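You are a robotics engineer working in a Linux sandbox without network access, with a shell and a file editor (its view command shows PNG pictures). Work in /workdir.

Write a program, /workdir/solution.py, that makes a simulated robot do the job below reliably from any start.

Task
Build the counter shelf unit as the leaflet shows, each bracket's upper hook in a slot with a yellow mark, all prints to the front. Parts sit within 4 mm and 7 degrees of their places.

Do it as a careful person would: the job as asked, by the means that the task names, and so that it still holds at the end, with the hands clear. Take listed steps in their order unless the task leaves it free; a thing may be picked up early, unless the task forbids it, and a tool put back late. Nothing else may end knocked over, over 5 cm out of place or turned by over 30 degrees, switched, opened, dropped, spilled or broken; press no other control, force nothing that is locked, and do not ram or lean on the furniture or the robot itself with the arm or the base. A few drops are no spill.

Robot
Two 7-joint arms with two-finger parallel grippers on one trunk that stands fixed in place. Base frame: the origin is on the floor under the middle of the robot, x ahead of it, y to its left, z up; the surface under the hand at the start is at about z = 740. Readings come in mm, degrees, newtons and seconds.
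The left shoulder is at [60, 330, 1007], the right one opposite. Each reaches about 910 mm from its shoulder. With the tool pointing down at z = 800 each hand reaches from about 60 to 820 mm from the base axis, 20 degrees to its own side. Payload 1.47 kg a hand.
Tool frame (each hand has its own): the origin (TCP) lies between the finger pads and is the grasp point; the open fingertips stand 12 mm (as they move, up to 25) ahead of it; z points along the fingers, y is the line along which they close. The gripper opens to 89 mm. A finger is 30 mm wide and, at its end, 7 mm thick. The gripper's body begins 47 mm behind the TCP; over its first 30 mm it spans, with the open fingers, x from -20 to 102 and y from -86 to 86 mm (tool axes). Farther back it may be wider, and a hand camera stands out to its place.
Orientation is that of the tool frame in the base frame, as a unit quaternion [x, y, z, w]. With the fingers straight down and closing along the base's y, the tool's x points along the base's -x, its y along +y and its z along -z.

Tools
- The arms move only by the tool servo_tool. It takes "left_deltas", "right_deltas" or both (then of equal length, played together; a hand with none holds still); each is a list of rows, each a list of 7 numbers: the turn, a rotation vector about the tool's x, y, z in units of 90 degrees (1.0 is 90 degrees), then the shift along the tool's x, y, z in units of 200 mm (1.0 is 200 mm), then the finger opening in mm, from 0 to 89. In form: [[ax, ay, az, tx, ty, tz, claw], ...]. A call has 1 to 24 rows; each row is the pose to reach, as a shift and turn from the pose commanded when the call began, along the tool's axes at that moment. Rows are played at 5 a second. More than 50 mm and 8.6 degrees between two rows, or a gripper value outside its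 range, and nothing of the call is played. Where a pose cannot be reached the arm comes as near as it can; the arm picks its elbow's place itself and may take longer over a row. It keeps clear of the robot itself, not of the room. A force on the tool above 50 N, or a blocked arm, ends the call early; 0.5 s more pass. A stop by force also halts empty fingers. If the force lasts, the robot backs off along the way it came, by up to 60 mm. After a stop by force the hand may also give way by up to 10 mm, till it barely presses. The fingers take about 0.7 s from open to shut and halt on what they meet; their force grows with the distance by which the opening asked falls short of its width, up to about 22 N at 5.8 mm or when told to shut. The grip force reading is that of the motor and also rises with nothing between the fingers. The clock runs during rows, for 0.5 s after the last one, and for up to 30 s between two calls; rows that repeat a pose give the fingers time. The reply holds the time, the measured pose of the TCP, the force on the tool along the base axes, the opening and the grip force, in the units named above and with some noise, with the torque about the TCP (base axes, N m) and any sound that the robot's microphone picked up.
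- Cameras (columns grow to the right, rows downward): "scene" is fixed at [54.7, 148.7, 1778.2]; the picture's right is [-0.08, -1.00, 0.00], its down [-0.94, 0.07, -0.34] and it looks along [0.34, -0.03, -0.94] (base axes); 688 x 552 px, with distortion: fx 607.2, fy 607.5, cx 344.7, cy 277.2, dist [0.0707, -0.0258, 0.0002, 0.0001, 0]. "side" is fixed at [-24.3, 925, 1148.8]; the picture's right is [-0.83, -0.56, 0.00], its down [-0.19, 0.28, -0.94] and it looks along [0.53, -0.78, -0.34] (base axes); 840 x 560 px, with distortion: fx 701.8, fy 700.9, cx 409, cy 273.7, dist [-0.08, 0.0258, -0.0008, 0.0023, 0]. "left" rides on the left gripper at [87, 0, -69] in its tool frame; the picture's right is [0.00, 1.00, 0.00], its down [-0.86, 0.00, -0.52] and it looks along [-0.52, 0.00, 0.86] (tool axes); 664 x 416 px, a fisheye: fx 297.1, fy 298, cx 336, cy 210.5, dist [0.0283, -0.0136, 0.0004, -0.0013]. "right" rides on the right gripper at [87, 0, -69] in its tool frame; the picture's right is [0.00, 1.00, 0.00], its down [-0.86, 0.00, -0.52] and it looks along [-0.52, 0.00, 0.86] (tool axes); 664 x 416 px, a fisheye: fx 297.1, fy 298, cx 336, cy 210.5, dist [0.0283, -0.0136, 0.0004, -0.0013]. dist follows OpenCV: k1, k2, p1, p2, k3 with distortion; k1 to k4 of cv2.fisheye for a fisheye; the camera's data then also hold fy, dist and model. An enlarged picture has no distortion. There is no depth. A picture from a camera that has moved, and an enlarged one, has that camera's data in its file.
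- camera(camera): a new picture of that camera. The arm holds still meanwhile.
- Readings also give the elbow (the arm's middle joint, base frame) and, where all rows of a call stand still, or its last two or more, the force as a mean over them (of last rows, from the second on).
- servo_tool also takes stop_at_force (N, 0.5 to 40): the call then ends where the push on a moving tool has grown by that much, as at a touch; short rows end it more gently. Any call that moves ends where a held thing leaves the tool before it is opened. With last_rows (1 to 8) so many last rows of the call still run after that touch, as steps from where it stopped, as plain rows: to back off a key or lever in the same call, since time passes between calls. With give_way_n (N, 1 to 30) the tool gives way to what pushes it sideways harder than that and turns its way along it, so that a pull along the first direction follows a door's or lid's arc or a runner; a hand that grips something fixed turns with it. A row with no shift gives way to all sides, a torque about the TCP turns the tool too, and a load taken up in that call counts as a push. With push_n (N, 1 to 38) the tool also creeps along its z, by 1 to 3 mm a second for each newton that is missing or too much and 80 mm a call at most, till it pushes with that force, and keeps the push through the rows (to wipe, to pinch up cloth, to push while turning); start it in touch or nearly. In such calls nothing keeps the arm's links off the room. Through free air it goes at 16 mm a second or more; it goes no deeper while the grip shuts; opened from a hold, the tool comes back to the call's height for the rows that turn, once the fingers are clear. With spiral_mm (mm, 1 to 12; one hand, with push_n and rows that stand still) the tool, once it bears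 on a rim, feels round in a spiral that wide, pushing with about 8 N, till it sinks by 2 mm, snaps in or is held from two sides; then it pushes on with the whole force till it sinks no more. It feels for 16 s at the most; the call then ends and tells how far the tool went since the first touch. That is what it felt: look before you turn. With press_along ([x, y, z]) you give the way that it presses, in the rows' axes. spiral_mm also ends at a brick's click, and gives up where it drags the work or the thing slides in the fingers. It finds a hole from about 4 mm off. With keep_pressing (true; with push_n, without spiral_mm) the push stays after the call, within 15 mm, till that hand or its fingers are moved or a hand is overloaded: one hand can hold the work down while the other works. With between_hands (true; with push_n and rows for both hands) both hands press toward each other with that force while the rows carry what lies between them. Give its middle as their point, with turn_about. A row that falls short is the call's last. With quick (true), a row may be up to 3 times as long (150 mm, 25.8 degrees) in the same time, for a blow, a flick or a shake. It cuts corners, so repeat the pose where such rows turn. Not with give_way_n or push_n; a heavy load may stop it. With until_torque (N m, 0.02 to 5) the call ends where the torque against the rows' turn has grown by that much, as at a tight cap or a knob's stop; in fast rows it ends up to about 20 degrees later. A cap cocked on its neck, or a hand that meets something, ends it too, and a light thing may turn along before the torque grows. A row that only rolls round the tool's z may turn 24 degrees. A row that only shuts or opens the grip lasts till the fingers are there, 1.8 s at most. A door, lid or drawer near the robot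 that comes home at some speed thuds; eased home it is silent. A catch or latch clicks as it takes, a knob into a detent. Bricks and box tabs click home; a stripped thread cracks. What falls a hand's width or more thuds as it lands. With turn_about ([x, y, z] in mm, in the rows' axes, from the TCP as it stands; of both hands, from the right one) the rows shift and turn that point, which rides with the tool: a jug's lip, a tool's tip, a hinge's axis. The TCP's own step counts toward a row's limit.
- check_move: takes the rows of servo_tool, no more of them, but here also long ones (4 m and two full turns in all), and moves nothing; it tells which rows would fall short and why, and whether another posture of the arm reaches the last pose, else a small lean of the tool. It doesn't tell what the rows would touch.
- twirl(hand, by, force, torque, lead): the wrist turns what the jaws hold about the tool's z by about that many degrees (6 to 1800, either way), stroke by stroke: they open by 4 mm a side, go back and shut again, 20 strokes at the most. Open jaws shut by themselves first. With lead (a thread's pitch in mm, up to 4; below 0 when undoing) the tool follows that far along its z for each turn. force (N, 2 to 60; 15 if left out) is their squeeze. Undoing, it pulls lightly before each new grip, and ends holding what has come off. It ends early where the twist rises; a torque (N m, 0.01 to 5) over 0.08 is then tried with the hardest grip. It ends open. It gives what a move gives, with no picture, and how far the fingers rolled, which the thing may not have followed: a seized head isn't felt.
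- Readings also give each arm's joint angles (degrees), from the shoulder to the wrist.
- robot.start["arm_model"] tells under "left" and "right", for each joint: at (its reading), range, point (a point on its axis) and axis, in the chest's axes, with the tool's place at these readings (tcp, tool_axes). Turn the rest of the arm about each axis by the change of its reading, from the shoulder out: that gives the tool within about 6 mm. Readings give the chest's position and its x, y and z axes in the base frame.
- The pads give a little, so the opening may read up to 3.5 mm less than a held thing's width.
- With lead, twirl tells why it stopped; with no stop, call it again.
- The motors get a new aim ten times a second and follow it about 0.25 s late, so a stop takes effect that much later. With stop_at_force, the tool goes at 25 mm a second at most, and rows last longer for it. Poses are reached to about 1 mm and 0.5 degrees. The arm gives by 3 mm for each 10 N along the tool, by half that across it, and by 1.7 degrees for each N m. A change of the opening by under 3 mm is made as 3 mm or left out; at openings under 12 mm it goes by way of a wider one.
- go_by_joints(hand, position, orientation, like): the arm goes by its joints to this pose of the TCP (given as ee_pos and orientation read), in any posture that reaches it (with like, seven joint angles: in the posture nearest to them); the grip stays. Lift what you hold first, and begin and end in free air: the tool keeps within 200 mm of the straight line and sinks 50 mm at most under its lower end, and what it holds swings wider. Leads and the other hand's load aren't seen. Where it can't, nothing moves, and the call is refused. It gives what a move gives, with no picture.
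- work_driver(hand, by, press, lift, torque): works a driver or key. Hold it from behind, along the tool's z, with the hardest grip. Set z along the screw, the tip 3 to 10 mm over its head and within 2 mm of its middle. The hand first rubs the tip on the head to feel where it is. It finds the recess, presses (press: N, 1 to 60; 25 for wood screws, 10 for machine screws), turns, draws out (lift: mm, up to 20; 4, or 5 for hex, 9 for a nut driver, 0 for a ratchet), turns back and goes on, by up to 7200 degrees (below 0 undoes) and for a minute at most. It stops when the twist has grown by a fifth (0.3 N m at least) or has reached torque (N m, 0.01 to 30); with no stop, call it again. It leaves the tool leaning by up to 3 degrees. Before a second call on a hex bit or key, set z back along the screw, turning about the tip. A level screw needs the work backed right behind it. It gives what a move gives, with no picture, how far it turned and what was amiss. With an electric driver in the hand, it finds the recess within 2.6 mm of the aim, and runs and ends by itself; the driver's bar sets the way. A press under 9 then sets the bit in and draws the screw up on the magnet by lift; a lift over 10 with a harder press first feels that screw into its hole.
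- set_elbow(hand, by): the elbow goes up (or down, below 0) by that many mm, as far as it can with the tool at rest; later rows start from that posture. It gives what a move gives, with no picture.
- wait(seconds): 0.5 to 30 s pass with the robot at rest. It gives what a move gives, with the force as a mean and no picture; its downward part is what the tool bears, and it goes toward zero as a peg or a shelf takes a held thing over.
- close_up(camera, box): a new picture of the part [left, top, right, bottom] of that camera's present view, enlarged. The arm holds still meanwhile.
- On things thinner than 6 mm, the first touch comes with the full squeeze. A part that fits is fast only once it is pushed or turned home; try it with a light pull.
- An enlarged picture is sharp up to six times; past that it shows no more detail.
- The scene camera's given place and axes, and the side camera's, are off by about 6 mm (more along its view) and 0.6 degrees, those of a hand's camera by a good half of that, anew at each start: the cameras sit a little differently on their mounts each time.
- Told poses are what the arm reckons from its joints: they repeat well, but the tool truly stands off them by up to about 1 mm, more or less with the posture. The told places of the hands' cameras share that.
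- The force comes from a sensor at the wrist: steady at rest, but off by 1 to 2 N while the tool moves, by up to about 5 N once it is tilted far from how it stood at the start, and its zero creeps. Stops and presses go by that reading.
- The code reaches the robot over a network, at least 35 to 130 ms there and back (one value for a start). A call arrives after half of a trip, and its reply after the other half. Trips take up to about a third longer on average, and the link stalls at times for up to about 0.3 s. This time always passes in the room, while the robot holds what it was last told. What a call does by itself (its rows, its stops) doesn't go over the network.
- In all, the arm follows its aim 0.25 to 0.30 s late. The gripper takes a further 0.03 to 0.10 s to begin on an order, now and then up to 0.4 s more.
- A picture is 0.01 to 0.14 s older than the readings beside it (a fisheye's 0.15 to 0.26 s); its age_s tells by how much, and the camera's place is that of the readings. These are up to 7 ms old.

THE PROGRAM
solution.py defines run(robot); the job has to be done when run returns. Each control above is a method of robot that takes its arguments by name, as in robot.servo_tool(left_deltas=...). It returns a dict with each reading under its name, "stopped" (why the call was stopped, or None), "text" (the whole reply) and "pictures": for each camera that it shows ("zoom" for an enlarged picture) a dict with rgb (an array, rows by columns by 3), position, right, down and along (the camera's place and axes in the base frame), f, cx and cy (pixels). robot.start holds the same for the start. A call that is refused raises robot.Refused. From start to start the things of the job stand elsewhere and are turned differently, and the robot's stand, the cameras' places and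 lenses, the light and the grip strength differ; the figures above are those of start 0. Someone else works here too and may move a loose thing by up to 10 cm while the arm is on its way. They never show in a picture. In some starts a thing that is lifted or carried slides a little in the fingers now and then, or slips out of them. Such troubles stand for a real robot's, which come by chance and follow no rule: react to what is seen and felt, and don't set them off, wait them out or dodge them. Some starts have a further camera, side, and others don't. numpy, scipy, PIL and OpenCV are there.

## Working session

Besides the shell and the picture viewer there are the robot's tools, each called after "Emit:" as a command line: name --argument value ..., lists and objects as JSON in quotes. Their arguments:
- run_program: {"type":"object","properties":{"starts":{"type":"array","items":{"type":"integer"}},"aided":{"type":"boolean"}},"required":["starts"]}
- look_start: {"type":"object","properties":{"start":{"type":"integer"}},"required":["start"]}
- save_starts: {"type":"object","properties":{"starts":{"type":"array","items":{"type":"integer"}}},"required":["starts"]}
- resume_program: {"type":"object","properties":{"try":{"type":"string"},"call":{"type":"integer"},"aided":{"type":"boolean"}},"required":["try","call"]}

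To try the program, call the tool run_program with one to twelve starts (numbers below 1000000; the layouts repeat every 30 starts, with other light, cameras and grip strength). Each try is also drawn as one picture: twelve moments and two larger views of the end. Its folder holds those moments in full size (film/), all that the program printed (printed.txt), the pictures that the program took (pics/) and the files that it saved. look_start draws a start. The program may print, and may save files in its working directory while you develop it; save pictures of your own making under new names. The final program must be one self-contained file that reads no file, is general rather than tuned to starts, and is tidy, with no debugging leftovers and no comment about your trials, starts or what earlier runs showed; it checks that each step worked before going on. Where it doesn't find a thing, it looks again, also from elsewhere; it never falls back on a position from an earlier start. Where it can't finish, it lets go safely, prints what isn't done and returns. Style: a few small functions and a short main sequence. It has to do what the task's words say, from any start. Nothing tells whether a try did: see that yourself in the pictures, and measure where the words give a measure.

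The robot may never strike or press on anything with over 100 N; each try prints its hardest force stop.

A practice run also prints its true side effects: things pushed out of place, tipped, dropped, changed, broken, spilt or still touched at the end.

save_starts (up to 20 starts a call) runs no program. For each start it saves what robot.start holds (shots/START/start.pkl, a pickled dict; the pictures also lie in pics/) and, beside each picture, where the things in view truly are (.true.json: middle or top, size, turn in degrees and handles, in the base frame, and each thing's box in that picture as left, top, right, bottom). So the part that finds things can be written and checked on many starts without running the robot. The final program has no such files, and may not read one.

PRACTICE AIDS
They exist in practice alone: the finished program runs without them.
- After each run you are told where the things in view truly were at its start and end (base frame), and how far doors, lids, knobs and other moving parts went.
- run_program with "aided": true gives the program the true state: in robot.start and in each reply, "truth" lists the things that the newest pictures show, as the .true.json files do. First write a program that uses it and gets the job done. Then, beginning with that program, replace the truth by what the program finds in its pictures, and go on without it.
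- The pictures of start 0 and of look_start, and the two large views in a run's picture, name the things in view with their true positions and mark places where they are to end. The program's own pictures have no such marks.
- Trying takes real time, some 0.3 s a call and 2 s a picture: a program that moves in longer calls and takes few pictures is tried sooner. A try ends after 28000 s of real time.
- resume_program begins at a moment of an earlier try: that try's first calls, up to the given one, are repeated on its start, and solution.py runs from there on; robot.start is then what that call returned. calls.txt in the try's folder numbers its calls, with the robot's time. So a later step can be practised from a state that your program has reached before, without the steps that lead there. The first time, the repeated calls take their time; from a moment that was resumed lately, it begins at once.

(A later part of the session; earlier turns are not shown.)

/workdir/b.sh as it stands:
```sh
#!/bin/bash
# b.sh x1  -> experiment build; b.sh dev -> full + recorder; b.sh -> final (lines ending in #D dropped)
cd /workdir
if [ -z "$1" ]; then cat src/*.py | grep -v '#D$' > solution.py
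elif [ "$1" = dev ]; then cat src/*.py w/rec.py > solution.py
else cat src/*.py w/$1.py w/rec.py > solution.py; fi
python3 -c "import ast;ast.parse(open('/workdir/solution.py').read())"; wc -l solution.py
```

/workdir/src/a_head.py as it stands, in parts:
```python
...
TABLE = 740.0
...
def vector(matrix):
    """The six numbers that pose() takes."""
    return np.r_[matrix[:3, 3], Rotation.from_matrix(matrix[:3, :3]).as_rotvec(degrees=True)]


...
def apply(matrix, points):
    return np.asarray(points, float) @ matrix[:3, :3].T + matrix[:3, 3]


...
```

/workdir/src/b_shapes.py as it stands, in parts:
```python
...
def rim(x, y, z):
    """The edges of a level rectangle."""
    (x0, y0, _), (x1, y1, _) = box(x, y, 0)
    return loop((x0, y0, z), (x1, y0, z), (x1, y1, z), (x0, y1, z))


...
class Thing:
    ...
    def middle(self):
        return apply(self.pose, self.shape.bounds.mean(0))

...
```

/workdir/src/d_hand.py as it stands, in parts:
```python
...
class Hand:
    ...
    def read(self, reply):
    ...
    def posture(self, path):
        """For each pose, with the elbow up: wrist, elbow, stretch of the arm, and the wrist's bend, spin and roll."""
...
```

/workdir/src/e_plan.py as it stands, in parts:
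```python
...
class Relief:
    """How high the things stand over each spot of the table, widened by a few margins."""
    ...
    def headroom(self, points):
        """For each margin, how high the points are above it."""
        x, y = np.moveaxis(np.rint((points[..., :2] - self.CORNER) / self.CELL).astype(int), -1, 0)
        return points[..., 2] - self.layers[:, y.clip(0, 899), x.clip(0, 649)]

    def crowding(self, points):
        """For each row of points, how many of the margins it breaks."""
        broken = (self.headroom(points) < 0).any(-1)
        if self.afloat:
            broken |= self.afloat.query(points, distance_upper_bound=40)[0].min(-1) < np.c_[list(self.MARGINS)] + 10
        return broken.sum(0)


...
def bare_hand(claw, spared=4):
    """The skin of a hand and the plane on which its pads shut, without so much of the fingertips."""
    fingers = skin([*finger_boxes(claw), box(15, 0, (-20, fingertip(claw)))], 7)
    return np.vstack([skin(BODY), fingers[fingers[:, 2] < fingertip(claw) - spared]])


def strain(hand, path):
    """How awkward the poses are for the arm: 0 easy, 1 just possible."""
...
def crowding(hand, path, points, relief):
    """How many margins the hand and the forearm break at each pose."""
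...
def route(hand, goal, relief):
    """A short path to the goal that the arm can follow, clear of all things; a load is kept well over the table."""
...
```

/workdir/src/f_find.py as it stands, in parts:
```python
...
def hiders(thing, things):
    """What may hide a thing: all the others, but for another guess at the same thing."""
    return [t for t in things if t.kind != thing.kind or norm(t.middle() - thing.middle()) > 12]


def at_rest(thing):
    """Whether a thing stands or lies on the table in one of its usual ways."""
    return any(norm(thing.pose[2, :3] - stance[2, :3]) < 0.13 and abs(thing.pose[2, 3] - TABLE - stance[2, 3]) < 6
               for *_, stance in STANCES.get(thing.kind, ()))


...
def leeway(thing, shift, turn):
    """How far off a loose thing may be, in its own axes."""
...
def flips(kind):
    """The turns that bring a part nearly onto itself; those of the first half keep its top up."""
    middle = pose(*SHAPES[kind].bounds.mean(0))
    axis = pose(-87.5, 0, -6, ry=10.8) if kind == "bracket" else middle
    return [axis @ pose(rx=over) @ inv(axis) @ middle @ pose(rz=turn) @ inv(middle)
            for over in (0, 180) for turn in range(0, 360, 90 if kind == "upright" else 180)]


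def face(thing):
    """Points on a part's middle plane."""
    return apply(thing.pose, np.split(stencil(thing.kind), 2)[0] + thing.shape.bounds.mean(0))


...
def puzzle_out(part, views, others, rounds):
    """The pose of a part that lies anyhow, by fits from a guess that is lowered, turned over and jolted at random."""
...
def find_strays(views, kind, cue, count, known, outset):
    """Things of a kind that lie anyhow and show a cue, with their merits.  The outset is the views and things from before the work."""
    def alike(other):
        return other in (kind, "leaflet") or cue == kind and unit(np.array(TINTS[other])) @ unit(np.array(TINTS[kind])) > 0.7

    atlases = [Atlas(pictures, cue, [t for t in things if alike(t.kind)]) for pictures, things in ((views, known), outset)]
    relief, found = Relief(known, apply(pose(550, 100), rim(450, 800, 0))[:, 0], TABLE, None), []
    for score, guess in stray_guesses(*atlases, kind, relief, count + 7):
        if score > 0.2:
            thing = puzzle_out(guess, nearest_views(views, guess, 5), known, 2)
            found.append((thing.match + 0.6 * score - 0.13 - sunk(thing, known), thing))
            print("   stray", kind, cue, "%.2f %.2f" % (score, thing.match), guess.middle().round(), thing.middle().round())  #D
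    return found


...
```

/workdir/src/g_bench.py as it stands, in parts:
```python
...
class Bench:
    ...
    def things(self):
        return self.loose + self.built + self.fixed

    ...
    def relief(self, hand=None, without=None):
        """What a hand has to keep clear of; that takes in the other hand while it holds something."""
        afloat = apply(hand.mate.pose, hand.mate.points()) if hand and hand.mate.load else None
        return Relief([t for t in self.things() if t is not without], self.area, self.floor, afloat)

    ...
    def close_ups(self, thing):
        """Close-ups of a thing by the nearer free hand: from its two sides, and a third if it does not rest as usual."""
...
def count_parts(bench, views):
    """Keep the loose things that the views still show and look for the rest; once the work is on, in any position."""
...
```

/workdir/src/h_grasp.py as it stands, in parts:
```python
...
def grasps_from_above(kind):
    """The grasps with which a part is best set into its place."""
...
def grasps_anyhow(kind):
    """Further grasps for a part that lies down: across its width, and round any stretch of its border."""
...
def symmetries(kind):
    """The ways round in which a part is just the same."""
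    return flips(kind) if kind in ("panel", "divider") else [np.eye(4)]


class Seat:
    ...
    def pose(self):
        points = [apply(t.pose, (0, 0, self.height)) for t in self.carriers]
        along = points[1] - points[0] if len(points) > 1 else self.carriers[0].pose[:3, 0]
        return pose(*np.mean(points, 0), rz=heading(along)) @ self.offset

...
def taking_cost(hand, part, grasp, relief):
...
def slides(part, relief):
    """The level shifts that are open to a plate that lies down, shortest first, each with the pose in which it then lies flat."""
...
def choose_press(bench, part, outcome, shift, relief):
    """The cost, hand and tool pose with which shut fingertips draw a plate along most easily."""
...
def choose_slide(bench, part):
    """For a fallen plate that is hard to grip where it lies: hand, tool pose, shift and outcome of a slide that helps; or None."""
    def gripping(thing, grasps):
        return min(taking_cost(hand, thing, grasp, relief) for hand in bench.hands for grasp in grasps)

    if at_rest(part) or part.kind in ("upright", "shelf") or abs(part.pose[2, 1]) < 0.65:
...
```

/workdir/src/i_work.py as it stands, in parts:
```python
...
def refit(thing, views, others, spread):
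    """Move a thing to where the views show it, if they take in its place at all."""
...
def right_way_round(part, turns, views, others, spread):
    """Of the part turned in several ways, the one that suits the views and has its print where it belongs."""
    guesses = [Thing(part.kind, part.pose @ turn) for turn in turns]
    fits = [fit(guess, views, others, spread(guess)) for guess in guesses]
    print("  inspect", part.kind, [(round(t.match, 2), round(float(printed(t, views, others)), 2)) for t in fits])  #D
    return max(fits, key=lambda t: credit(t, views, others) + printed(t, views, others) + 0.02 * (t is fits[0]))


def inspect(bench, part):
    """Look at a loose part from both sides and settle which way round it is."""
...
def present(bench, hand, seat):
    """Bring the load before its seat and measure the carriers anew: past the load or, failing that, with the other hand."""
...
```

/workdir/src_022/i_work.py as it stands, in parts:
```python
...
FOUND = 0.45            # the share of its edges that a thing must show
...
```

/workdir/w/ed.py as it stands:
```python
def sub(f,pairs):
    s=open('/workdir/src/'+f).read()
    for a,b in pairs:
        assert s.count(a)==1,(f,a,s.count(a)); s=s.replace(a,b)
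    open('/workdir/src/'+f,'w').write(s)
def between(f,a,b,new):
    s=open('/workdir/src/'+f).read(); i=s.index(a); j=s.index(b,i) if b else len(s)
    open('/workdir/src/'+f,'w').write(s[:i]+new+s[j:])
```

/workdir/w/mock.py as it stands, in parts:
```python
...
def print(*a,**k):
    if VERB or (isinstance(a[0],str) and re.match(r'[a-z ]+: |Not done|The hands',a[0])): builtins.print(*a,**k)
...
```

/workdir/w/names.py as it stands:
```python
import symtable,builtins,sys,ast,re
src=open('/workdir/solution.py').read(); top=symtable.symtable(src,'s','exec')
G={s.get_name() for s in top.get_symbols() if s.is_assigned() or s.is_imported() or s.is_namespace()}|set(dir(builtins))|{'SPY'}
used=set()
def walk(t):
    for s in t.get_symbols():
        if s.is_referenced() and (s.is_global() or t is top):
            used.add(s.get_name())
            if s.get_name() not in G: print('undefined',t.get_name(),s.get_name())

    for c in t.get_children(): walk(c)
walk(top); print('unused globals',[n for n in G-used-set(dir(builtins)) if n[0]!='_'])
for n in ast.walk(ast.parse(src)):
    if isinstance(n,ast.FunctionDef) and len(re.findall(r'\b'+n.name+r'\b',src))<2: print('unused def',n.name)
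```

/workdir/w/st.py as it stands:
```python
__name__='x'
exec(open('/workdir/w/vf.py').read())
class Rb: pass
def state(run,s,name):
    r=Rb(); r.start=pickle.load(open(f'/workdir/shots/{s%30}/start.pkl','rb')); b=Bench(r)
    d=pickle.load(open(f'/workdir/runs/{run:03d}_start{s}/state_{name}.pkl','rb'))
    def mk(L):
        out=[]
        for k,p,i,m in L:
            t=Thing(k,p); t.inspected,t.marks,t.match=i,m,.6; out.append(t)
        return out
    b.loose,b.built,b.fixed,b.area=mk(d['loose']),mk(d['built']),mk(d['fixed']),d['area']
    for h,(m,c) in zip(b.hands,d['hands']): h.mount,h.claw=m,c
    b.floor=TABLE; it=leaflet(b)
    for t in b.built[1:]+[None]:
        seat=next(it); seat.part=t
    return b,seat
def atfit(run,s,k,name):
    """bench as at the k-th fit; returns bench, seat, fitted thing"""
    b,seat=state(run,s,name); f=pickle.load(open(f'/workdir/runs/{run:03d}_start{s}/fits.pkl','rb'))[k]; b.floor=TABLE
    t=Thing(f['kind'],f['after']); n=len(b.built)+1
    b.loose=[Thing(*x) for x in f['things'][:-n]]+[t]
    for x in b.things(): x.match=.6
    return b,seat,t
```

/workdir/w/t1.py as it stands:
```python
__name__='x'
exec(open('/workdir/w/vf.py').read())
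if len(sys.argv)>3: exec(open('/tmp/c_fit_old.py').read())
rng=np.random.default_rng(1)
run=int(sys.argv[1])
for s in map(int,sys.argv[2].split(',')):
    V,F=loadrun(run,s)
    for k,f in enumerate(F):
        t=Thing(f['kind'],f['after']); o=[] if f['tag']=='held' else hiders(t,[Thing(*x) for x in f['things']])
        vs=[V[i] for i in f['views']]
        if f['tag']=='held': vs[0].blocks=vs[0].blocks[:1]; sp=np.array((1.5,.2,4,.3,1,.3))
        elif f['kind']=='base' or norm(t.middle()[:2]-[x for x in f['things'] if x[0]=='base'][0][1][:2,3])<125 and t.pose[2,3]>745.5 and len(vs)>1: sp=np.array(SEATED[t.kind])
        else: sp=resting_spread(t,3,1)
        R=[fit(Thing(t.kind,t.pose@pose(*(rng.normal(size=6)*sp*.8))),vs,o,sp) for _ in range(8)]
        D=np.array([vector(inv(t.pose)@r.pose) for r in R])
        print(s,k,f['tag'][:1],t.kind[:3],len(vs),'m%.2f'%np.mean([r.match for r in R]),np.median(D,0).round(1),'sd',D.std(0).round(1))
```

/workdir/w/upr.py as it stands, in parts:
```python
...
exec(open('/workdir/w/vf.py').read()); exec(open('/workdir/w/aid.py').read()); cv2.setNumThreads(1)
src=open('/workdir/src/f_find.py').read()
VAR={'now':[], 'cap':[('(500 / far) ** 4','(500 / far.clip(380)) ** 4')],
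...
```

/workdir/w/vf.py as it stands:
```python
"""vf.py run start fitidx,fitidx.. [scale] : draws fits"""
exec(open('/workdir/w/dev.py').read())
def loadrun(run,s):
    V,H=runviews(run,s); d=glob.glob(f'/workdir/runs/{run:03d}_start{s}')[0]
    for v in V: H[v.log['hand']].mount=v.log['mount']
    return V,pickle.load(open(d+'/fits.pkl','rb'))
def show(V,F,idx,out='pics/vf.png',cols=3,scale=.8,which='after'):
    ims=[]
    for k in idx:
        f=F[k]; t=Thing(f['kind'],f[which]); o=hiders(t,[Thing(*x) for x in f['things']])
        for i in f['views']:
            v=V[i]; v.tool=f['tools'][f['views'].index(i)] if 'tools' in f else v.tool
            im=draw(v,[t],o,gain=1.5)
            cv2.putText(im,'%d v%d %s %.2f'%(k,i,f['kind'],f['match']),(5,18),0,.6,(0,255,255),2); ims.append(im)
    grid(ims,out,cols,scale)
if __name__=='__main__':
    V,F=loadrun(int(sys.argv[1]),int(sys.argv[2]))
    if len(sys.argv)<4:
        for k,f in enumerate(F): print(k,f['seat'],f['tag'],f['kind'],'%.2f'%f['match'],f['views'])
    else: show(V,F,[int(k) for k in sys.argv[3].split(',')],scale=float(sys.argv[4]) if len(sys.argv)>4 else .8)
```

```bash
cd /workdir && cat > /tmp/e3.py <<'E'
exec(open('/workdir/w/ed.py').read())
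between('i_work.py','def inspect','    refit(part, views, others, leeway(part, 1, 1))','''def inspect(bench, part):
    """Look at a loose part from both sides and settle how it lies and which way round it is."""
    def best_way(guess):
        turns = flips(part.kind)
        if at_rest(guess):
            turns = turns[:len(turns) // 2]
        elif len(symmetries(part.kind)) > 1:
            turns = [max(turns, key=lambda turn: (guess.pose @ turn)[2, 2])]
        return right_way_round(guess, turns, views, others, lambda t: leeway(t, 4, 10 if t.kind == "upright" else 2))

    views, others = bench.close_ups(part), hiders(part, bench.things())
    found = best_way(part)
    if not at_rest(part) or found.match < FOUND + 0.08:
        puzzled = best_way(puzzle_out(part, views, others, 12))
        found = puzzled if puzzled.match > FOUND + 0.13 * at_rest(part) else found
    part.pose = found.pose
''')
E
python3 /tmp/e3.py; cat /tmp/t1.py; python3 - <<'E'
import glob,re,collections
D=collections.defaultdict(list)
for d in sorted(glob.glob('/workdir/runs/03[3-9]_start*')):
    for b in open(d+'/log.txt'):
        if b.startswith('  fit seated'):
            w=b.split(); n=b.split('v [')[1].count(',')+1
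            if n<=3: D[w[2],n].append(float(w[3]))
for k,v in sorted(D.items()): print(k,len(v),' '.join('%d'%(100*x) for x in sorted(v)[:12]))
E
cat > /tmp/t2.py <<'E'
exec(open('/workdir/w/st.py').read())
b,seat,t=atfit(39,211,193,'upper_right_bracket'); relief=b.relief(without=t)
print(vector(t.pose),t.pose[2],t.middle())
S=list(slides(t,relief)); print(len(S),[s[0].round() for s in S[:10]])
for sh,o in S[:40:4]: print(sh.round(),choose_press(b,t,o,sh,relief)[0])
G=grasps_anyhow('bracket')+grasps_from_above('bracket'); R=[]
for g in G:
    tool=t.pose@g.aim
    if tool[2,2]>-.1: continue
    h=relief.headroom(apply(tool,bare_hand(g.claw)))[0]
    R.append((h.min(),(h<0).sum(),g,bare_hand(g.claw)[h.argmin()],[strain(x,tool)[0] for x in b.hands]))
for r in sorted(R,key=lambda r:-r[0])[:10]: print(round(r[0],1),r[1],vector(r[2].aim),r[2].claw,r[3],np.round(r[4],2))
E
OMP_NUM_THREADS=1 python3 /tmp/t2.py
```

```text
exec(open('/workdir/w/st.py').read())
import time,sys
def note(*a): pass
np.set_printoptions(precision=1,suppress=True,linewidth=200)
for spec in sys.argv[1:]:
    s,k,name=spec.split(':'); b,seat,t=atfit(34,int(s),int(k),name)
    print('=====',spec,t.kind,t.middle(),'normal',t.pose[:3,1],'x',t.pose[:3,0])
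    for i in range(3):
        t0=time.process_time(); p=choose_slide(b,t); print('cpu %.1f'%(time.process_time()-t0))
        if not p: break
        t.pose=p[3]
    t0=time.process_time()
    try:
        part,hand,g=choose(b,seat); print(part is t,'depth',g.depth,'width',g.width,'tool z',(part.pose@g.aim)[:3,2])
    except Trouble as e: print(e)
    print('cpu %.1f'%(time.process_time()-t0))
('bracket', 2) 104 64 67 67 68 68 70 71 71 71 72 72 72
('divider', 2) 93 50 56 57 61 63 63 66 66 67 67 68 68
('fence', 2) 78 61 62 62 63 64 64 67 67 69 70 70 71
('header', 2) 20 56 62 63 65 65 66 67 67 68 69 70 70
('panel', 2) 59 54 54 54 55 55 55 57 59 59 60 60 61
('panel', 3) 1 31
('shelf', 2) 50 53 53 56 56 56 56 57 57 57 59 59 60
('upright', 2) 63 63 64 66 67 67 68 68 68 68 69 69 69
('upright', 3) 1 63
[421.45 217.34 766.91 -53.9   31.82 -82.42] [  0.21  -0.81   0.55 766.91] [400.54 251.22 747.1 ]
31 [array([ 0., 20.,  0.]), array([ 0., 30.,  0.]), array([ 0., 40.,  0.]), array([13., 48.,  0.]), array([ 0., 50.,  0.]), array([ 0., 60.,  0.]), array([ 0., 70.,  0.]), array([ 0., 80.,  0.]), array([ 0., 90.,  0.]), array([  0., 100.,   0.])]
[ 0. 20.  0.] 1.5877739934172606
[ 0. 50.  0.] 1.5877739934172606
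[ 0. 90.  0.] 1.5877739934172606
[  -0. -120.    0.] 27.291854691914732
[  -0. -140.    0.] 27.703905488175316
[  -0. -160.    0.] 28.162771035948456
[  -0. -180.    0.] 28.667833256944746
[  -0. -200.    0.] 29.217603021299254
-7.0 24 [-75.5  -23.19 -11.09 -90.    -0.    -0.  ] 34 [-8.  31.  14.6] [1.95 1.18]
-7.0 24 [-75.5  -23.19 -11.09  -0.   127.28 127.28] 34 [  8.  -31.   14.6] [1.95 1.18]
-7.0 24 [-63.42 -22.78 -13.63 -90.    -0.    -0.  ] 39 [-8.  33.5 14. ] [2.01 1.17]
-7.0 24 [-63.42 -22.78 -13.63  -0.   127.28 127.28] 39 [  8.  -33.5  14. ] [2.01 1.17]
-7.7 34 [-63.38  -8.83  -4.17   0.   166.3   68.88] 35 [ -2.67  31.5  -10.31] [0.32 1.75]
-10.6 7 [-63.38 -13.07   6.07   0.   166.3   68.88] 27 [-2.67 27.5   2.9 ] [0.24 1.82]
-11.7 79 [-87.5   -8.83  -4.17   0.   166.3   68.88] 35 [ -8.    31.5  -10.31] [0.33 2.  ]
-14.1 26 [-47.37  -7.81  13.45  -6.12 156.56  34.71] 23 [ 8.   25.5  -2.97] [0.   3.16]
-14.6 15 [-87.5  -13.07   6.07   0.   166.3   68.88] 27 [-8.  27.5  2.9] [0.25 2.07]
-14.7 34 [ -39.25  -13.07    6.07 -135.     -0.     -0.  ] 27 [ 73. -22. -65.] [0.23 1.58]
```

```bash
cd /workdir && cat > /tmp/t2.py <<'E'
exec(open('/workdir/w/st.py').read())
b,seat,t=atfit(39,211,193,'upper_right_bracket'); relief=b.relief(without=t)
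print([(x.kind[:4],*x.middle().round().astype(int).tolist()) for x in b.things()])
S=list(slides(t,relief)); G=grasps_anyhow('bracket')
flatwise = [g for g in G if abs(g.aim[1, 2]) > 0.7 and g.depth < 20 and np.abs(g.aim[:3, 0]).max() > 0.99]
for sh,o in S: print(sh.round(),o.middle().round(),min(taking_cost(h,o,g,relief) for h in b.hands for g in flatwise))
print(choose_slide(b,t))
im=np.clip((relief.layers[0]-740)*1.2,0,255).astype(np.uint8); im=cv2.cvtColor(im,cv2.COLOR_GRAY2BGR)
for p in face(t): cv2.circle(im,tuple(((p[:2]-relief.CORNER)/2).astype(int).tolist()),1,(0,0,255),-1)
cv2.imwrite('pics/a.png',cv2.resize(im[250:750,130:500].transpose(1,0,2)[::-1,::-1],None,fx=1.6,fy=1.6))
E
OMP_NUM_THREADS=1 python3 /tmp/t2.py
```

```text
[('plat', 414, -143, 750), ('smal', 328, 119, 752), ('hold', 611, 390, 749), ('shel', 479, 380, 757), ('fenc', 280, -132, 760), ('divi', 328, 229, 764), ('divi', 328, 167, 764), ('head', 611, 390, 782), ('brac', 401, 251, 747), ('base', 545, 182, 762), ('upri', 650, 134, 864), ('upri', 440, 133, 864), ('fenc', 546, 237, 778), ('pane', 545, 133, 831), ('pane', 545, 133, 929), ('brac', 651, 183, 835), ('brac', 439, 183, 836), ('shel', 546, 191, 862), ('fenc', 546, 233, 876), ('divi', 581, 188, 882), ('divi', 511, 188, 883), ('brac', 649, 184, 924), ('leaf', 781, 125, 873)]
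[ 0. 20.  0.] [401. 271. 742.] 254.72516718640134
[ 0. 30.  0.] [401. 281. 742.] inf
[ 0. 40.  0.] [401. 291. 742.] inf
[13. 48.  0.] [413. 300. 742.] inf
[ 0. 50.  0.] [401. 301. 742.] inf
[ 0. 60.  0.] [401. 311. 742.] inf
[ 0. 70.  0.] [401. 321. 742.] inf
[ 0. 80.  0.] [401. 331. 742.] inf
[ 0. 90.  0.] [401. 341. 742.] inf
[  0. 100.   0.] [401. 351. 742.] inf
[  0. 110.   0.] [401. 361. 742.] inf
[  0. 120.   0.] [401. 371. 742.] inf
[  -0. -120.    0.] [401. 131. 742.] inf
[  0. 130.   0.] [401. 381. 742.] inf
[  -0. -130.    0.] [401. 121. 742.] inf
[  0. 140.   0.] [401. 391. 742.] inf
[  -0. -140.    0.] [401. 111. 742.] inf
[  0. 150.   0.] [401. 401. 742.] inf
[  -0. -150.    0.] [401. 101. 742.] inf
[  0. 160.   0.] [401. 411. 742.] inf
[  -0. -160.    0.] [401.  91. 742.] inf
[  0. 170.   0.] [401. 421. 742.] inf
[  -0. -170.    0.] [401.  81. 742.] inf
[  0. 180.   0.] [401. 431. 742.] inf
[  -0. -180.    0.] [401.  71. 742.] inf
[  0. 190.   0.] [401. 441. 742.] inf
[  -0. -190.    0.] [401.  61. 742.] inf
[  0. 200.   0.] [401. 451. 742.] inf
[  -0. -200.    0.] [401.  51. 742.] inf
[  0. 210.   0.] [401. 461. 742.] inf
[  -0. -210.    0.] [401.  41. 742.] inf
 slide 255.8 ('left', array([399.42, 261.94, 780.55, 106.95, 118.66, -23.71]), array([ 0., 20.,  0.]), array([427.77, 236.07, 741.5 , -73.61,  62.06, -62.06]))
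(<x.Hand object at 0x7f318958f0e0>, array([[ -0.09,   0.99,   0.04, 399.42],
       [  0.9 ,   0.1 ,  -0.42, 261.94],
       [ -0.42,   0.  ,  -0.91, 780.55],
       [  0.  ,   0.  ,   0.  ,   1.  ]]), array([ 0., 20.,  0.]), array([[  0.17,   0.  ,   0.99, 427.77],
       [ -0.99,  -0.  ,   0.17, 236.07],
       [  0.  ,  -1.  ,   0.  , 741.5 ],
       [  0.  ,   0.  ,   0.  ,   1.  ]]))
```

View /workdir/pics/a.png

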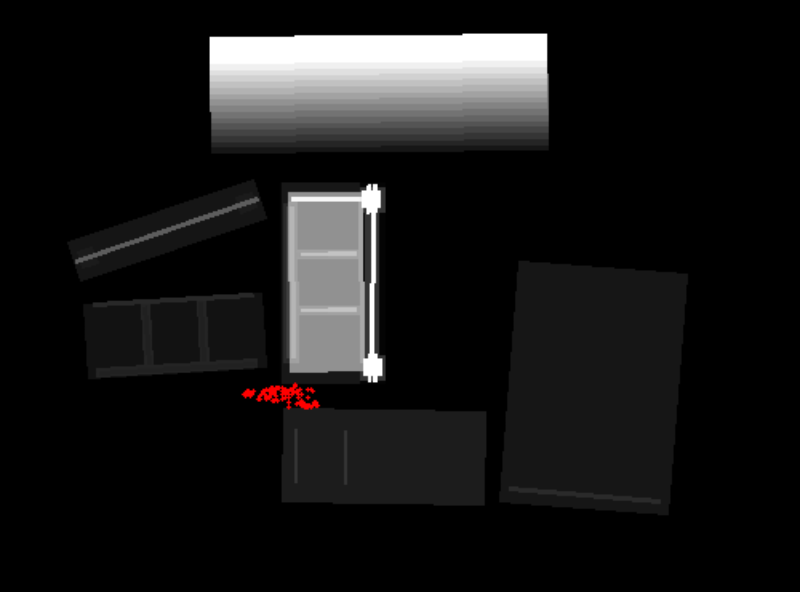

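```bash
cd /workdir && cat > /tmp/e4.py <<'E'
exec(open('/workdir/w/ed.py').read())
sub('h_grasp.py',[
('''        return min(taking_cost(hand, thing, grasp, relief) for hand in bench.hands for grasp in grasps)
''','''        hemmed_in = np.mean(relief.headroom(face(thing))[-1] < -26)
        return min(50 + 20 * hemmed_in, *(taking_cost(hand, thing, grasp, relief) for hand in bench.hands for grasp in grasps))
'''),])
E
python3 /tmp/e4.py; sed -i 's/s,k,name=spec.split(.:.); b,seat,t=atfit(34,/r,s,k,name=spec.split(":"); b,seat,t=atfit(int(r),/' /tmp/t1.py; cp /tmp/t1.py w/t1.py; python3 w/vf.py 39 216 | tail -12;  OMP_NUM_THREADS=1 python3 w/t1.py 39:211:193:upper_right_bracket
```

```text
55 upper panel seated panel 0.50 [78, 73, 77, 76, 72]
56 upper panel  panel 0.68 [81, 82, 83]
57 upper panel  panel 0.72 [84, 85]
58 upper panel  panel 0.78 [86]
59 upper panel seated panel 0.51 [94, 89, 93, 92, 88]
60 upper panel  panel 0.60 [97, 98, 99]
61 upper panel  panel 0.77 [100, 101]
62 upper panel  panel 0.73 [102]
63 upper panel seated panel 0.56 [110, 105, 109, 104, 108]
64 upper panel  panel 0.67 [113, 114, 115]
65 upper panel  panel 0.61 [116, 117, 118]
66 upper panel  panel 0.67 [119, 120, 121]
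===== 39:211:193:upper_right_bracket bracket [400.5 251.2 747.1] normal [ 0.6 -0.1 -0.8] x [ 0.1 -1.   0.2]
 slide 59.0 None
cpu 4.0
no bracket is within reach
cpu 1.5
```

```bash
cd /workdir && cat > w/t3.py <<'E'
"""t3.py run:start:seat_name:firstview:count[:gone kind] : offline count_parts on recorded recovery views"""
exec(open('/workdir/w/st.py').read())
import time
def note(*a): pass
for spec in sys.argv[1:]:
    r,s,name,first,n=spec.split(':')[:5]; r,s,first,n=int(r),int(s),int(first),int(n)
    NMAX=first+n; V,F=loadrun(r,s); b,seat=state(r,s,name); b0,_=state(r,s,'left_upright')
    for v in V: v.hand.mount=b.hands[v.hand.name=='right'].mount
    b.outset=V[:10],b0.things(); print('=====',spec); t0=time.process_time()
    count_parts(b,V[first:first+n]); print('cpu %.0f'%(time.process_time()-t0))
E
OMP_NUM_THREADS=1 python3 w/t3.py 39:230:lower_panel:107:10 39:224:lower_right_divider:300:10 2>&1 | cut -c1-600
```

```text
===== 39:230:lower_panel:107:10
   gone panel 0.3301862458194918 19.091445296180435
   stray panel holes 0.45 0.66 [471. 107. 769.] [469. 109. 778.]
   stray panel holes 0.44 0.66 [471. 107. 775.] [469. 109. 777.]
   stray panel holes 0.44 0.66 [471. 109. 777.] [469. 109. 778.]
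   stray panel holes 0.41 0.66 [471. 107. 786.] [469. 109. 778.]
   stray panel holes 0.41 0.66 [468. 109. 776.] [469. 109. 778.]
   stray panel holes 0.41 0.66 [470. 106. 792.] [469. 109. 778.]
   stray panel holes 0.40 0.67 [464. 104. 779.] [469. 109. 777.]
   stray panel holes 0.40 0.66 [473. 107. 762.] [469. 109. 777.]
[('pla', 0.6, 416, -144, 749), ('sma', 0.6, 317, 132, 750), ('hol', 0.6, 577, 391, 749), ('she', 0.6, 457, 403, 757), ('she', 0.6, 310, 402, 757), ('div', 0.6, 314, 179, 763), ('div', 0.6, 324, 56, 764), ('div', 0.6, 320, 117, 764), ('div', 0.6, 311, 240, 764), ('bra', 0.6, 309, 84, 765), ('bra', 0.6, 300, 207, 764), ('bra', 0.6, 304, 146, 766), ('bra', 0.6, 321, 24, 765), ('hea', 0.6, 604, 477, 777), ('pan', 0.6, 446, -143, 794), ('fen', 0.6, 294, -144, 762), ('fen', 0.6, 383, -144, 761), ('pan', 0.66, 469, 109, 778), ('bas', 0.6, 478, 122, 762), ('upr', 0.6, 518, 229, 865), ('upr', 0.6, 534,
cpu 49
===== 39:224:lower_right_divider:300:10
   gone divider 0.3095726600640656 2.7548596963621
   stray divider deep blue 0.54 0.54 [ 900.  178. 1024.] [890. 171. 990.]
   stray divider deep blue 0.54 0.50 [ 893.  173. 1033.] [ 886.  172. 1015.]
   stray divider deep blue 0.52 0.84 [ 881.  178. 1032.] [ 893.  177. 1042.]
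   stray divider deep blue 0.51 0.00 [ 915.  185. 1015.] [ 915.  185. 1015.]
   stray divider deep blue 0.50 0.76 [537.  -8. 860.] [546. -10. 860.]
   stray divider deep blue 0.50 0.75 [ 905.  186. 1038.] [ 900.  182. 1035.]
   stray divider deep blue 0.49 0.00 [ 906.  192. 1025.] [ 906.  192. 1025.]
   stray divider deep blue 0.49 0.63 [ 887.  176. 1023.] [ 896.  183. 1006.]
   stray divider divider 0.55 0.44 [ 895.  174. 1025.] [ 893.  174. 1016.]
   stray divider divider 0.54 0.48 [ 888.  183. 1034.] [ 891.  174. 1052.]
   stray divider divider 0.54 0.74 [ 889.  167. 1034.] [ 890.  168. 1012.]
   stray divider divider 0.53 0.27 [ 883.  188. 1026.] [ 891.  193. 1037.]
   stray divider divider 0.51 0.37 [ 910.  176. 1021.] [ 908.  163. 1017.]
   stray divider divider 0.51 0.82 [ 901.  179. 1029.] [ 901.  178. 1017.]
   stray divider divider 0.50 0.77 [ 892.  187. 1033.] [ 903.  162. 1061.]
   stray divider divider 0.50 0.00 [ 891.  193. 1019.] [ 891.  193. 1019.]
[('pla', 0.6, 461, -193, 749), ('sma', 0.6, 389, 89, 752), ('hol', 0.6, 638, 341, 749), ('she', 0.6, 357, 351, 755), ('fen', 0.6, 410, -193, 761), ('div', 0.6, 388, 13, 764), ('div', 0.6, 389, 75, 763), ('bra', 0.6, 377, 43, 764), ('bra', 0.6, 375, -19, 764), ('hea', 0.6, 656, 380, 776), ('div', 0.84, 893, 177, 1042), ('bas', 0.6, 536, 68, 761), ('upr', 0.6, 588, 170, 864), ('upr', 0.6, 581, -40, 863), ('fen', 0.6, 480, 70, 778), ('pan', 0.6, 585, 66, 831), ('pan', 0.6, 585, 66, 928), ('bra', 0.6, 539, 173, 836), ('bra', 0.6, 531, -37, 836), ('she', 0.6, 527, 67, 861), ('fen', 0.6, 485, 68, 87
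cpu 41
```

```bash
cd /workdir && cat > /tmp/e5.py <<'E'
exec(open('/workdir/w/ed.py').read())
sub('h_grasp.py',[('50 + 20 * hemmed_in','50 + 40 * hemmed_in')])
sub('f_find.py',[('''    relief, found = Relief(known, apply(pose(550, 100), rim(450, 800, 0))[:, 0], TABLE, None), []
''','''    bearers, found = [t for t in known if t.kind != "leaflet"], []
    relief = Relief(bearers, apply(pose(550, 100), rim(450, 800, 0))[:, 0], TABLE, None)
''')])
E
python3 /tmp/e5.py; export OMP_NUM_THREADS=1; python3 w/t1.py 39:211:193:upper_right_bracket 39:216:66:upper_panel 39:216:56:upper_panel &  python3 w/t3.py 39:224:lower_right_divider:300:10 2>&1 | cut -c1-100; wait; nproc
```

```text
===== 39:224:lower_right_divider:300:10
   gone divider 0.30793858051130596 2.6827066763037934
   stray divider deep blue 0.52 0.78 [535.  -8. 858.] [546. -10. 860.]
   stray divider deep blue 0.52 0.47 [531. -13. 866.] [521.  -8. 844.]
   stray divider deep blue 0.50 0.76 [539.  -6. 864.] [546. -10. 860.]
   stray divider deep blue 0.49 0.57 [534.  -7. 862.] [508.   1. 853.]
   stray divider deep blue 0.49 0.61 [537.  -7. 861.] [547.   1. 861.]
   stray divider deep blue 0.48 0.76 [541.  -9. 870.] [546. -10. 860.]
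   stray divider deep blue 0.48 0.77 [537.  -5. 859.] [546. -10. 860.]
   stray divider deep blue 0.47 0.76 [538.  -9. 864.] [546. -10. 860.]
   stray divider divider 0.20 0.34 [604. 668. 763.] [601. 665. 774.]
[('pla', 0.6, 461, -193, 749), ('sma', 0.6, 389, 89, 752), ('hol', 0.6, 638, 341, 749), ('she', 0.6,
cpu 43
===== 39:211:193:upper_right_bracket bracket [400.5 251.2 747.1] normal [ 0.6 -0.1 -0.8] x [ 0.1 -1.   0.2]
 slide 67.0 ('left', array([399.4, 261.9, 780.6, 106.9, 118.7, -23.7]), array([ 0., 70.,  0.]), array([427.8, 286.1, 741.5, -73.6,  62.1, -62.1]))
cpu 5.2
 slide 5.2 ('left', array([411.2, 323. , 775. , 173.1,  14.7, -38.4]), array([-21.2, -21.2,   0. ]), array([406.6, 264.9, 741.5, -73.6,  62.1, -62.1]))
cpu 17.7
 slide -3.1 None
cpu 0.5
 plan right 8.3 [-15.1 -21.1 -20.9  -0.  127.3 127.3] 54 0.0
True depth 3.0 width 41.8 tool z [-0.  0. -1.]
cpu 2.9
===== 39:216:66:upper_panel panel [ 582.1 -103.8  759.5] normal [ 0.  0. -1.] x [ 0.4 -0.9  0. ]
 slide 26.5 None
cpu 20.0
 plan right 39.4 [ 105.     0.     0.   127.3    0.  -127.3] 27 9.899494936611664
True depth 14 width 3.0 tool z [-0.3  0.6 -0.7]
cpu 8.0
===== 39:216:56:upper_panel panel [583.1 -11.8 778.7] normal [ 0.4 -0.  -0.9] x [-0.1 -1.  -0. ]
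 slide -0.5 None
cpu 1.3
 plan right 12.4 [-22.1   0.  111.6 166.3   0.  -68.9] 27 9.899494936611664
True depth 14 width 3.0 tool z [-0.2  0.5 -0.8]
cpu 9.6
1
```

```bash
cd /workdir && cat > /tmp/t2.py <<'E'
exec(open('/workdir/w/st.py').read())
b,seat,t=atfit(39,216,66,'upper_panel'); relief=b.relief(without=t)
G=grasps_anyhow('panel')
R=sorted(((taking_cost(h,t,g,relief),h,g) for h in b.hands for g in G),key=lambda r:r[0])[:8]
for c,h,g in R:
    tool=t.pose@g.aim; way=[tool, tool @ pose(z=-30), tool @ pose(z=-70), pose(z=70) @ tool]
    h.pose=h.home; h.joints=h.POSTURE; h.mate.pose=h.mate.home; h.claw=g.claw
    try: n=len(route(h,way[2],b.relief(h)))
    except Trouble as e: n=e
    hr=relief.headroom(apply(tool,bare_hand(g.claw)))
    print(round(c,1),h.name,vector(g.aim),g.depth,strain(h,way),crowding(h,way,bare_hand(g.claw),relief),crowding(h,way,bare_hand(g.claw),b.relief(h)),h.posture(tool)[4],n,hr[1].min(),bare_hand(g.claw)[hr[1].argmin()])
im=np.clip((relief.layers[0]-740)*2.2,0,255).astype(np.uint8); im=cv2.cvtColor(im,cv2.COLOR_GRAY2BGR)
for p in face(t): cv2.circle(im,tuple(((p[:2]-relief.CORNER)/2).astype(int).tolist()),1,(0,0,255),-1)
for c,h,g in R[:1]:
  for p in apply(t.pose@g.aim,bare_hand(g.claw))[::5]: cv2.circle(im,tuple(((p[:2]-relief.CORNER)/2).astype(int).tolist()),0,(0,255,0),-1)
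im[...,0]=np.maximum(im[...,0],(relief.layers[1]>900)*120)
cv2.imwrite('pics/a.png',cv2.resize(im[200:750,130:500].transpose(1,0,2)[::-1,::-1],None,fx=1.5,fy=1.5))
E
OMP_NUM_THREADS=1 python3 /tmp/t2.py
```

```text
33.5 right [  99.57  -13.07    0.   -100.84   41.77  100.84] 14 [0. 0. 0. 0.] [3 3 3 3] [4 3 3 3] [-130.15] no free path -164.94630581850663 [  7.   -67.37 -32.7 ]
33.5 right [ 99.57 -13.07   0.   -35.18 -84.92 -35.18] 14 [0. 0. 0. 0.] [3 3 3 3] [4 3 3 3] [49.85] no free path -164.94630581850663 [ -7.    67.37 -32.7 ]
35.2 right [104.3  -13.07  10.06 -58.31  58.31 140.78] 14 [0.36 0.3  0.22 0.23] [3 3 3 3] [4 3 3 3] [-139.62] no free path -164.95670750176646 [  7.   -67.37 -32.7 ]
35.2 right [104.3  -13.07  10.06 -42.62 -42.62 -17.65] 14 [0.36 0.3  0.22 0.23] [3 3 3 3] [4 3 3 3] [40.38] no free path -164.95670750176646 [ -7.    67.37 -32.7 ]
inf left [-76.7    7.81 110.4  144.47  13.27 -59.84] 14 [4.75 5.13 5.64 4.41] [4 4 4 4] [4 4 4 4] [-43.55] no free path -321.88175403432797 [  42.  -42. -290.]
inf left [ -76.7    -7.81  110.4  -144.47   13.27   59.84] 14 [3.47 3.8  4.25 3.43] [4 4 4 4] [4 4 4 4] [-78.11] no free path -94.42103269351071 [ -33.6   -42.   -211.25]
inf left [-85.38   7.81 110.45 152.91   5.98 -26.96] 14 [4.02 4.38 4.86 3.67] [4 4 4 4] [4 4 4 4] [-29.41] no free path -321.8747704869659 [ -42.  -42. -290.]
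inf left [-84.78   0.   112.08 177.27   0.   -31.26] 14 [3.68 4.02 4.49 3.49] [4 4 4 4] [4 4 4 4] [-49.53] no free path -198.1899782301723 [ -42.  -42. -290.]
```

View /workdir/pics/a.png

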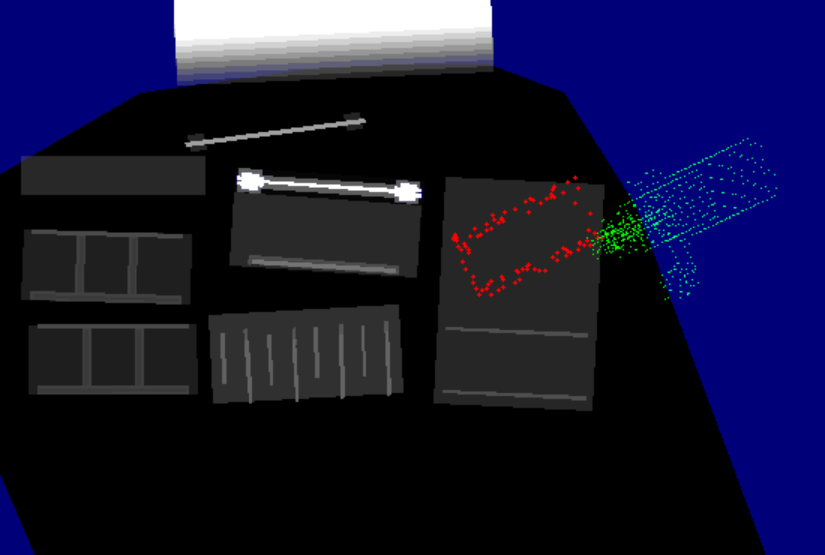

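```bash
cd /workdir
python3 w/names.py; ./b.sh dev; OMP_NUM_THREADS=1 timeout 550 python3 w/mock.py 7 2>&1 | tail -5 | cut -c1-200
```

```text
unused globals []
unused def __getattr__
2115 solution.py
7 5  uR uR uL uL fL fL pL pL pL pL bR bR bR bR sL sL fL fL dR dR dL dL bR bR bL bL sL sL fL fL dL dL dL dL hL hL calls 1042 rows 4420 strain 0.97 145s
```

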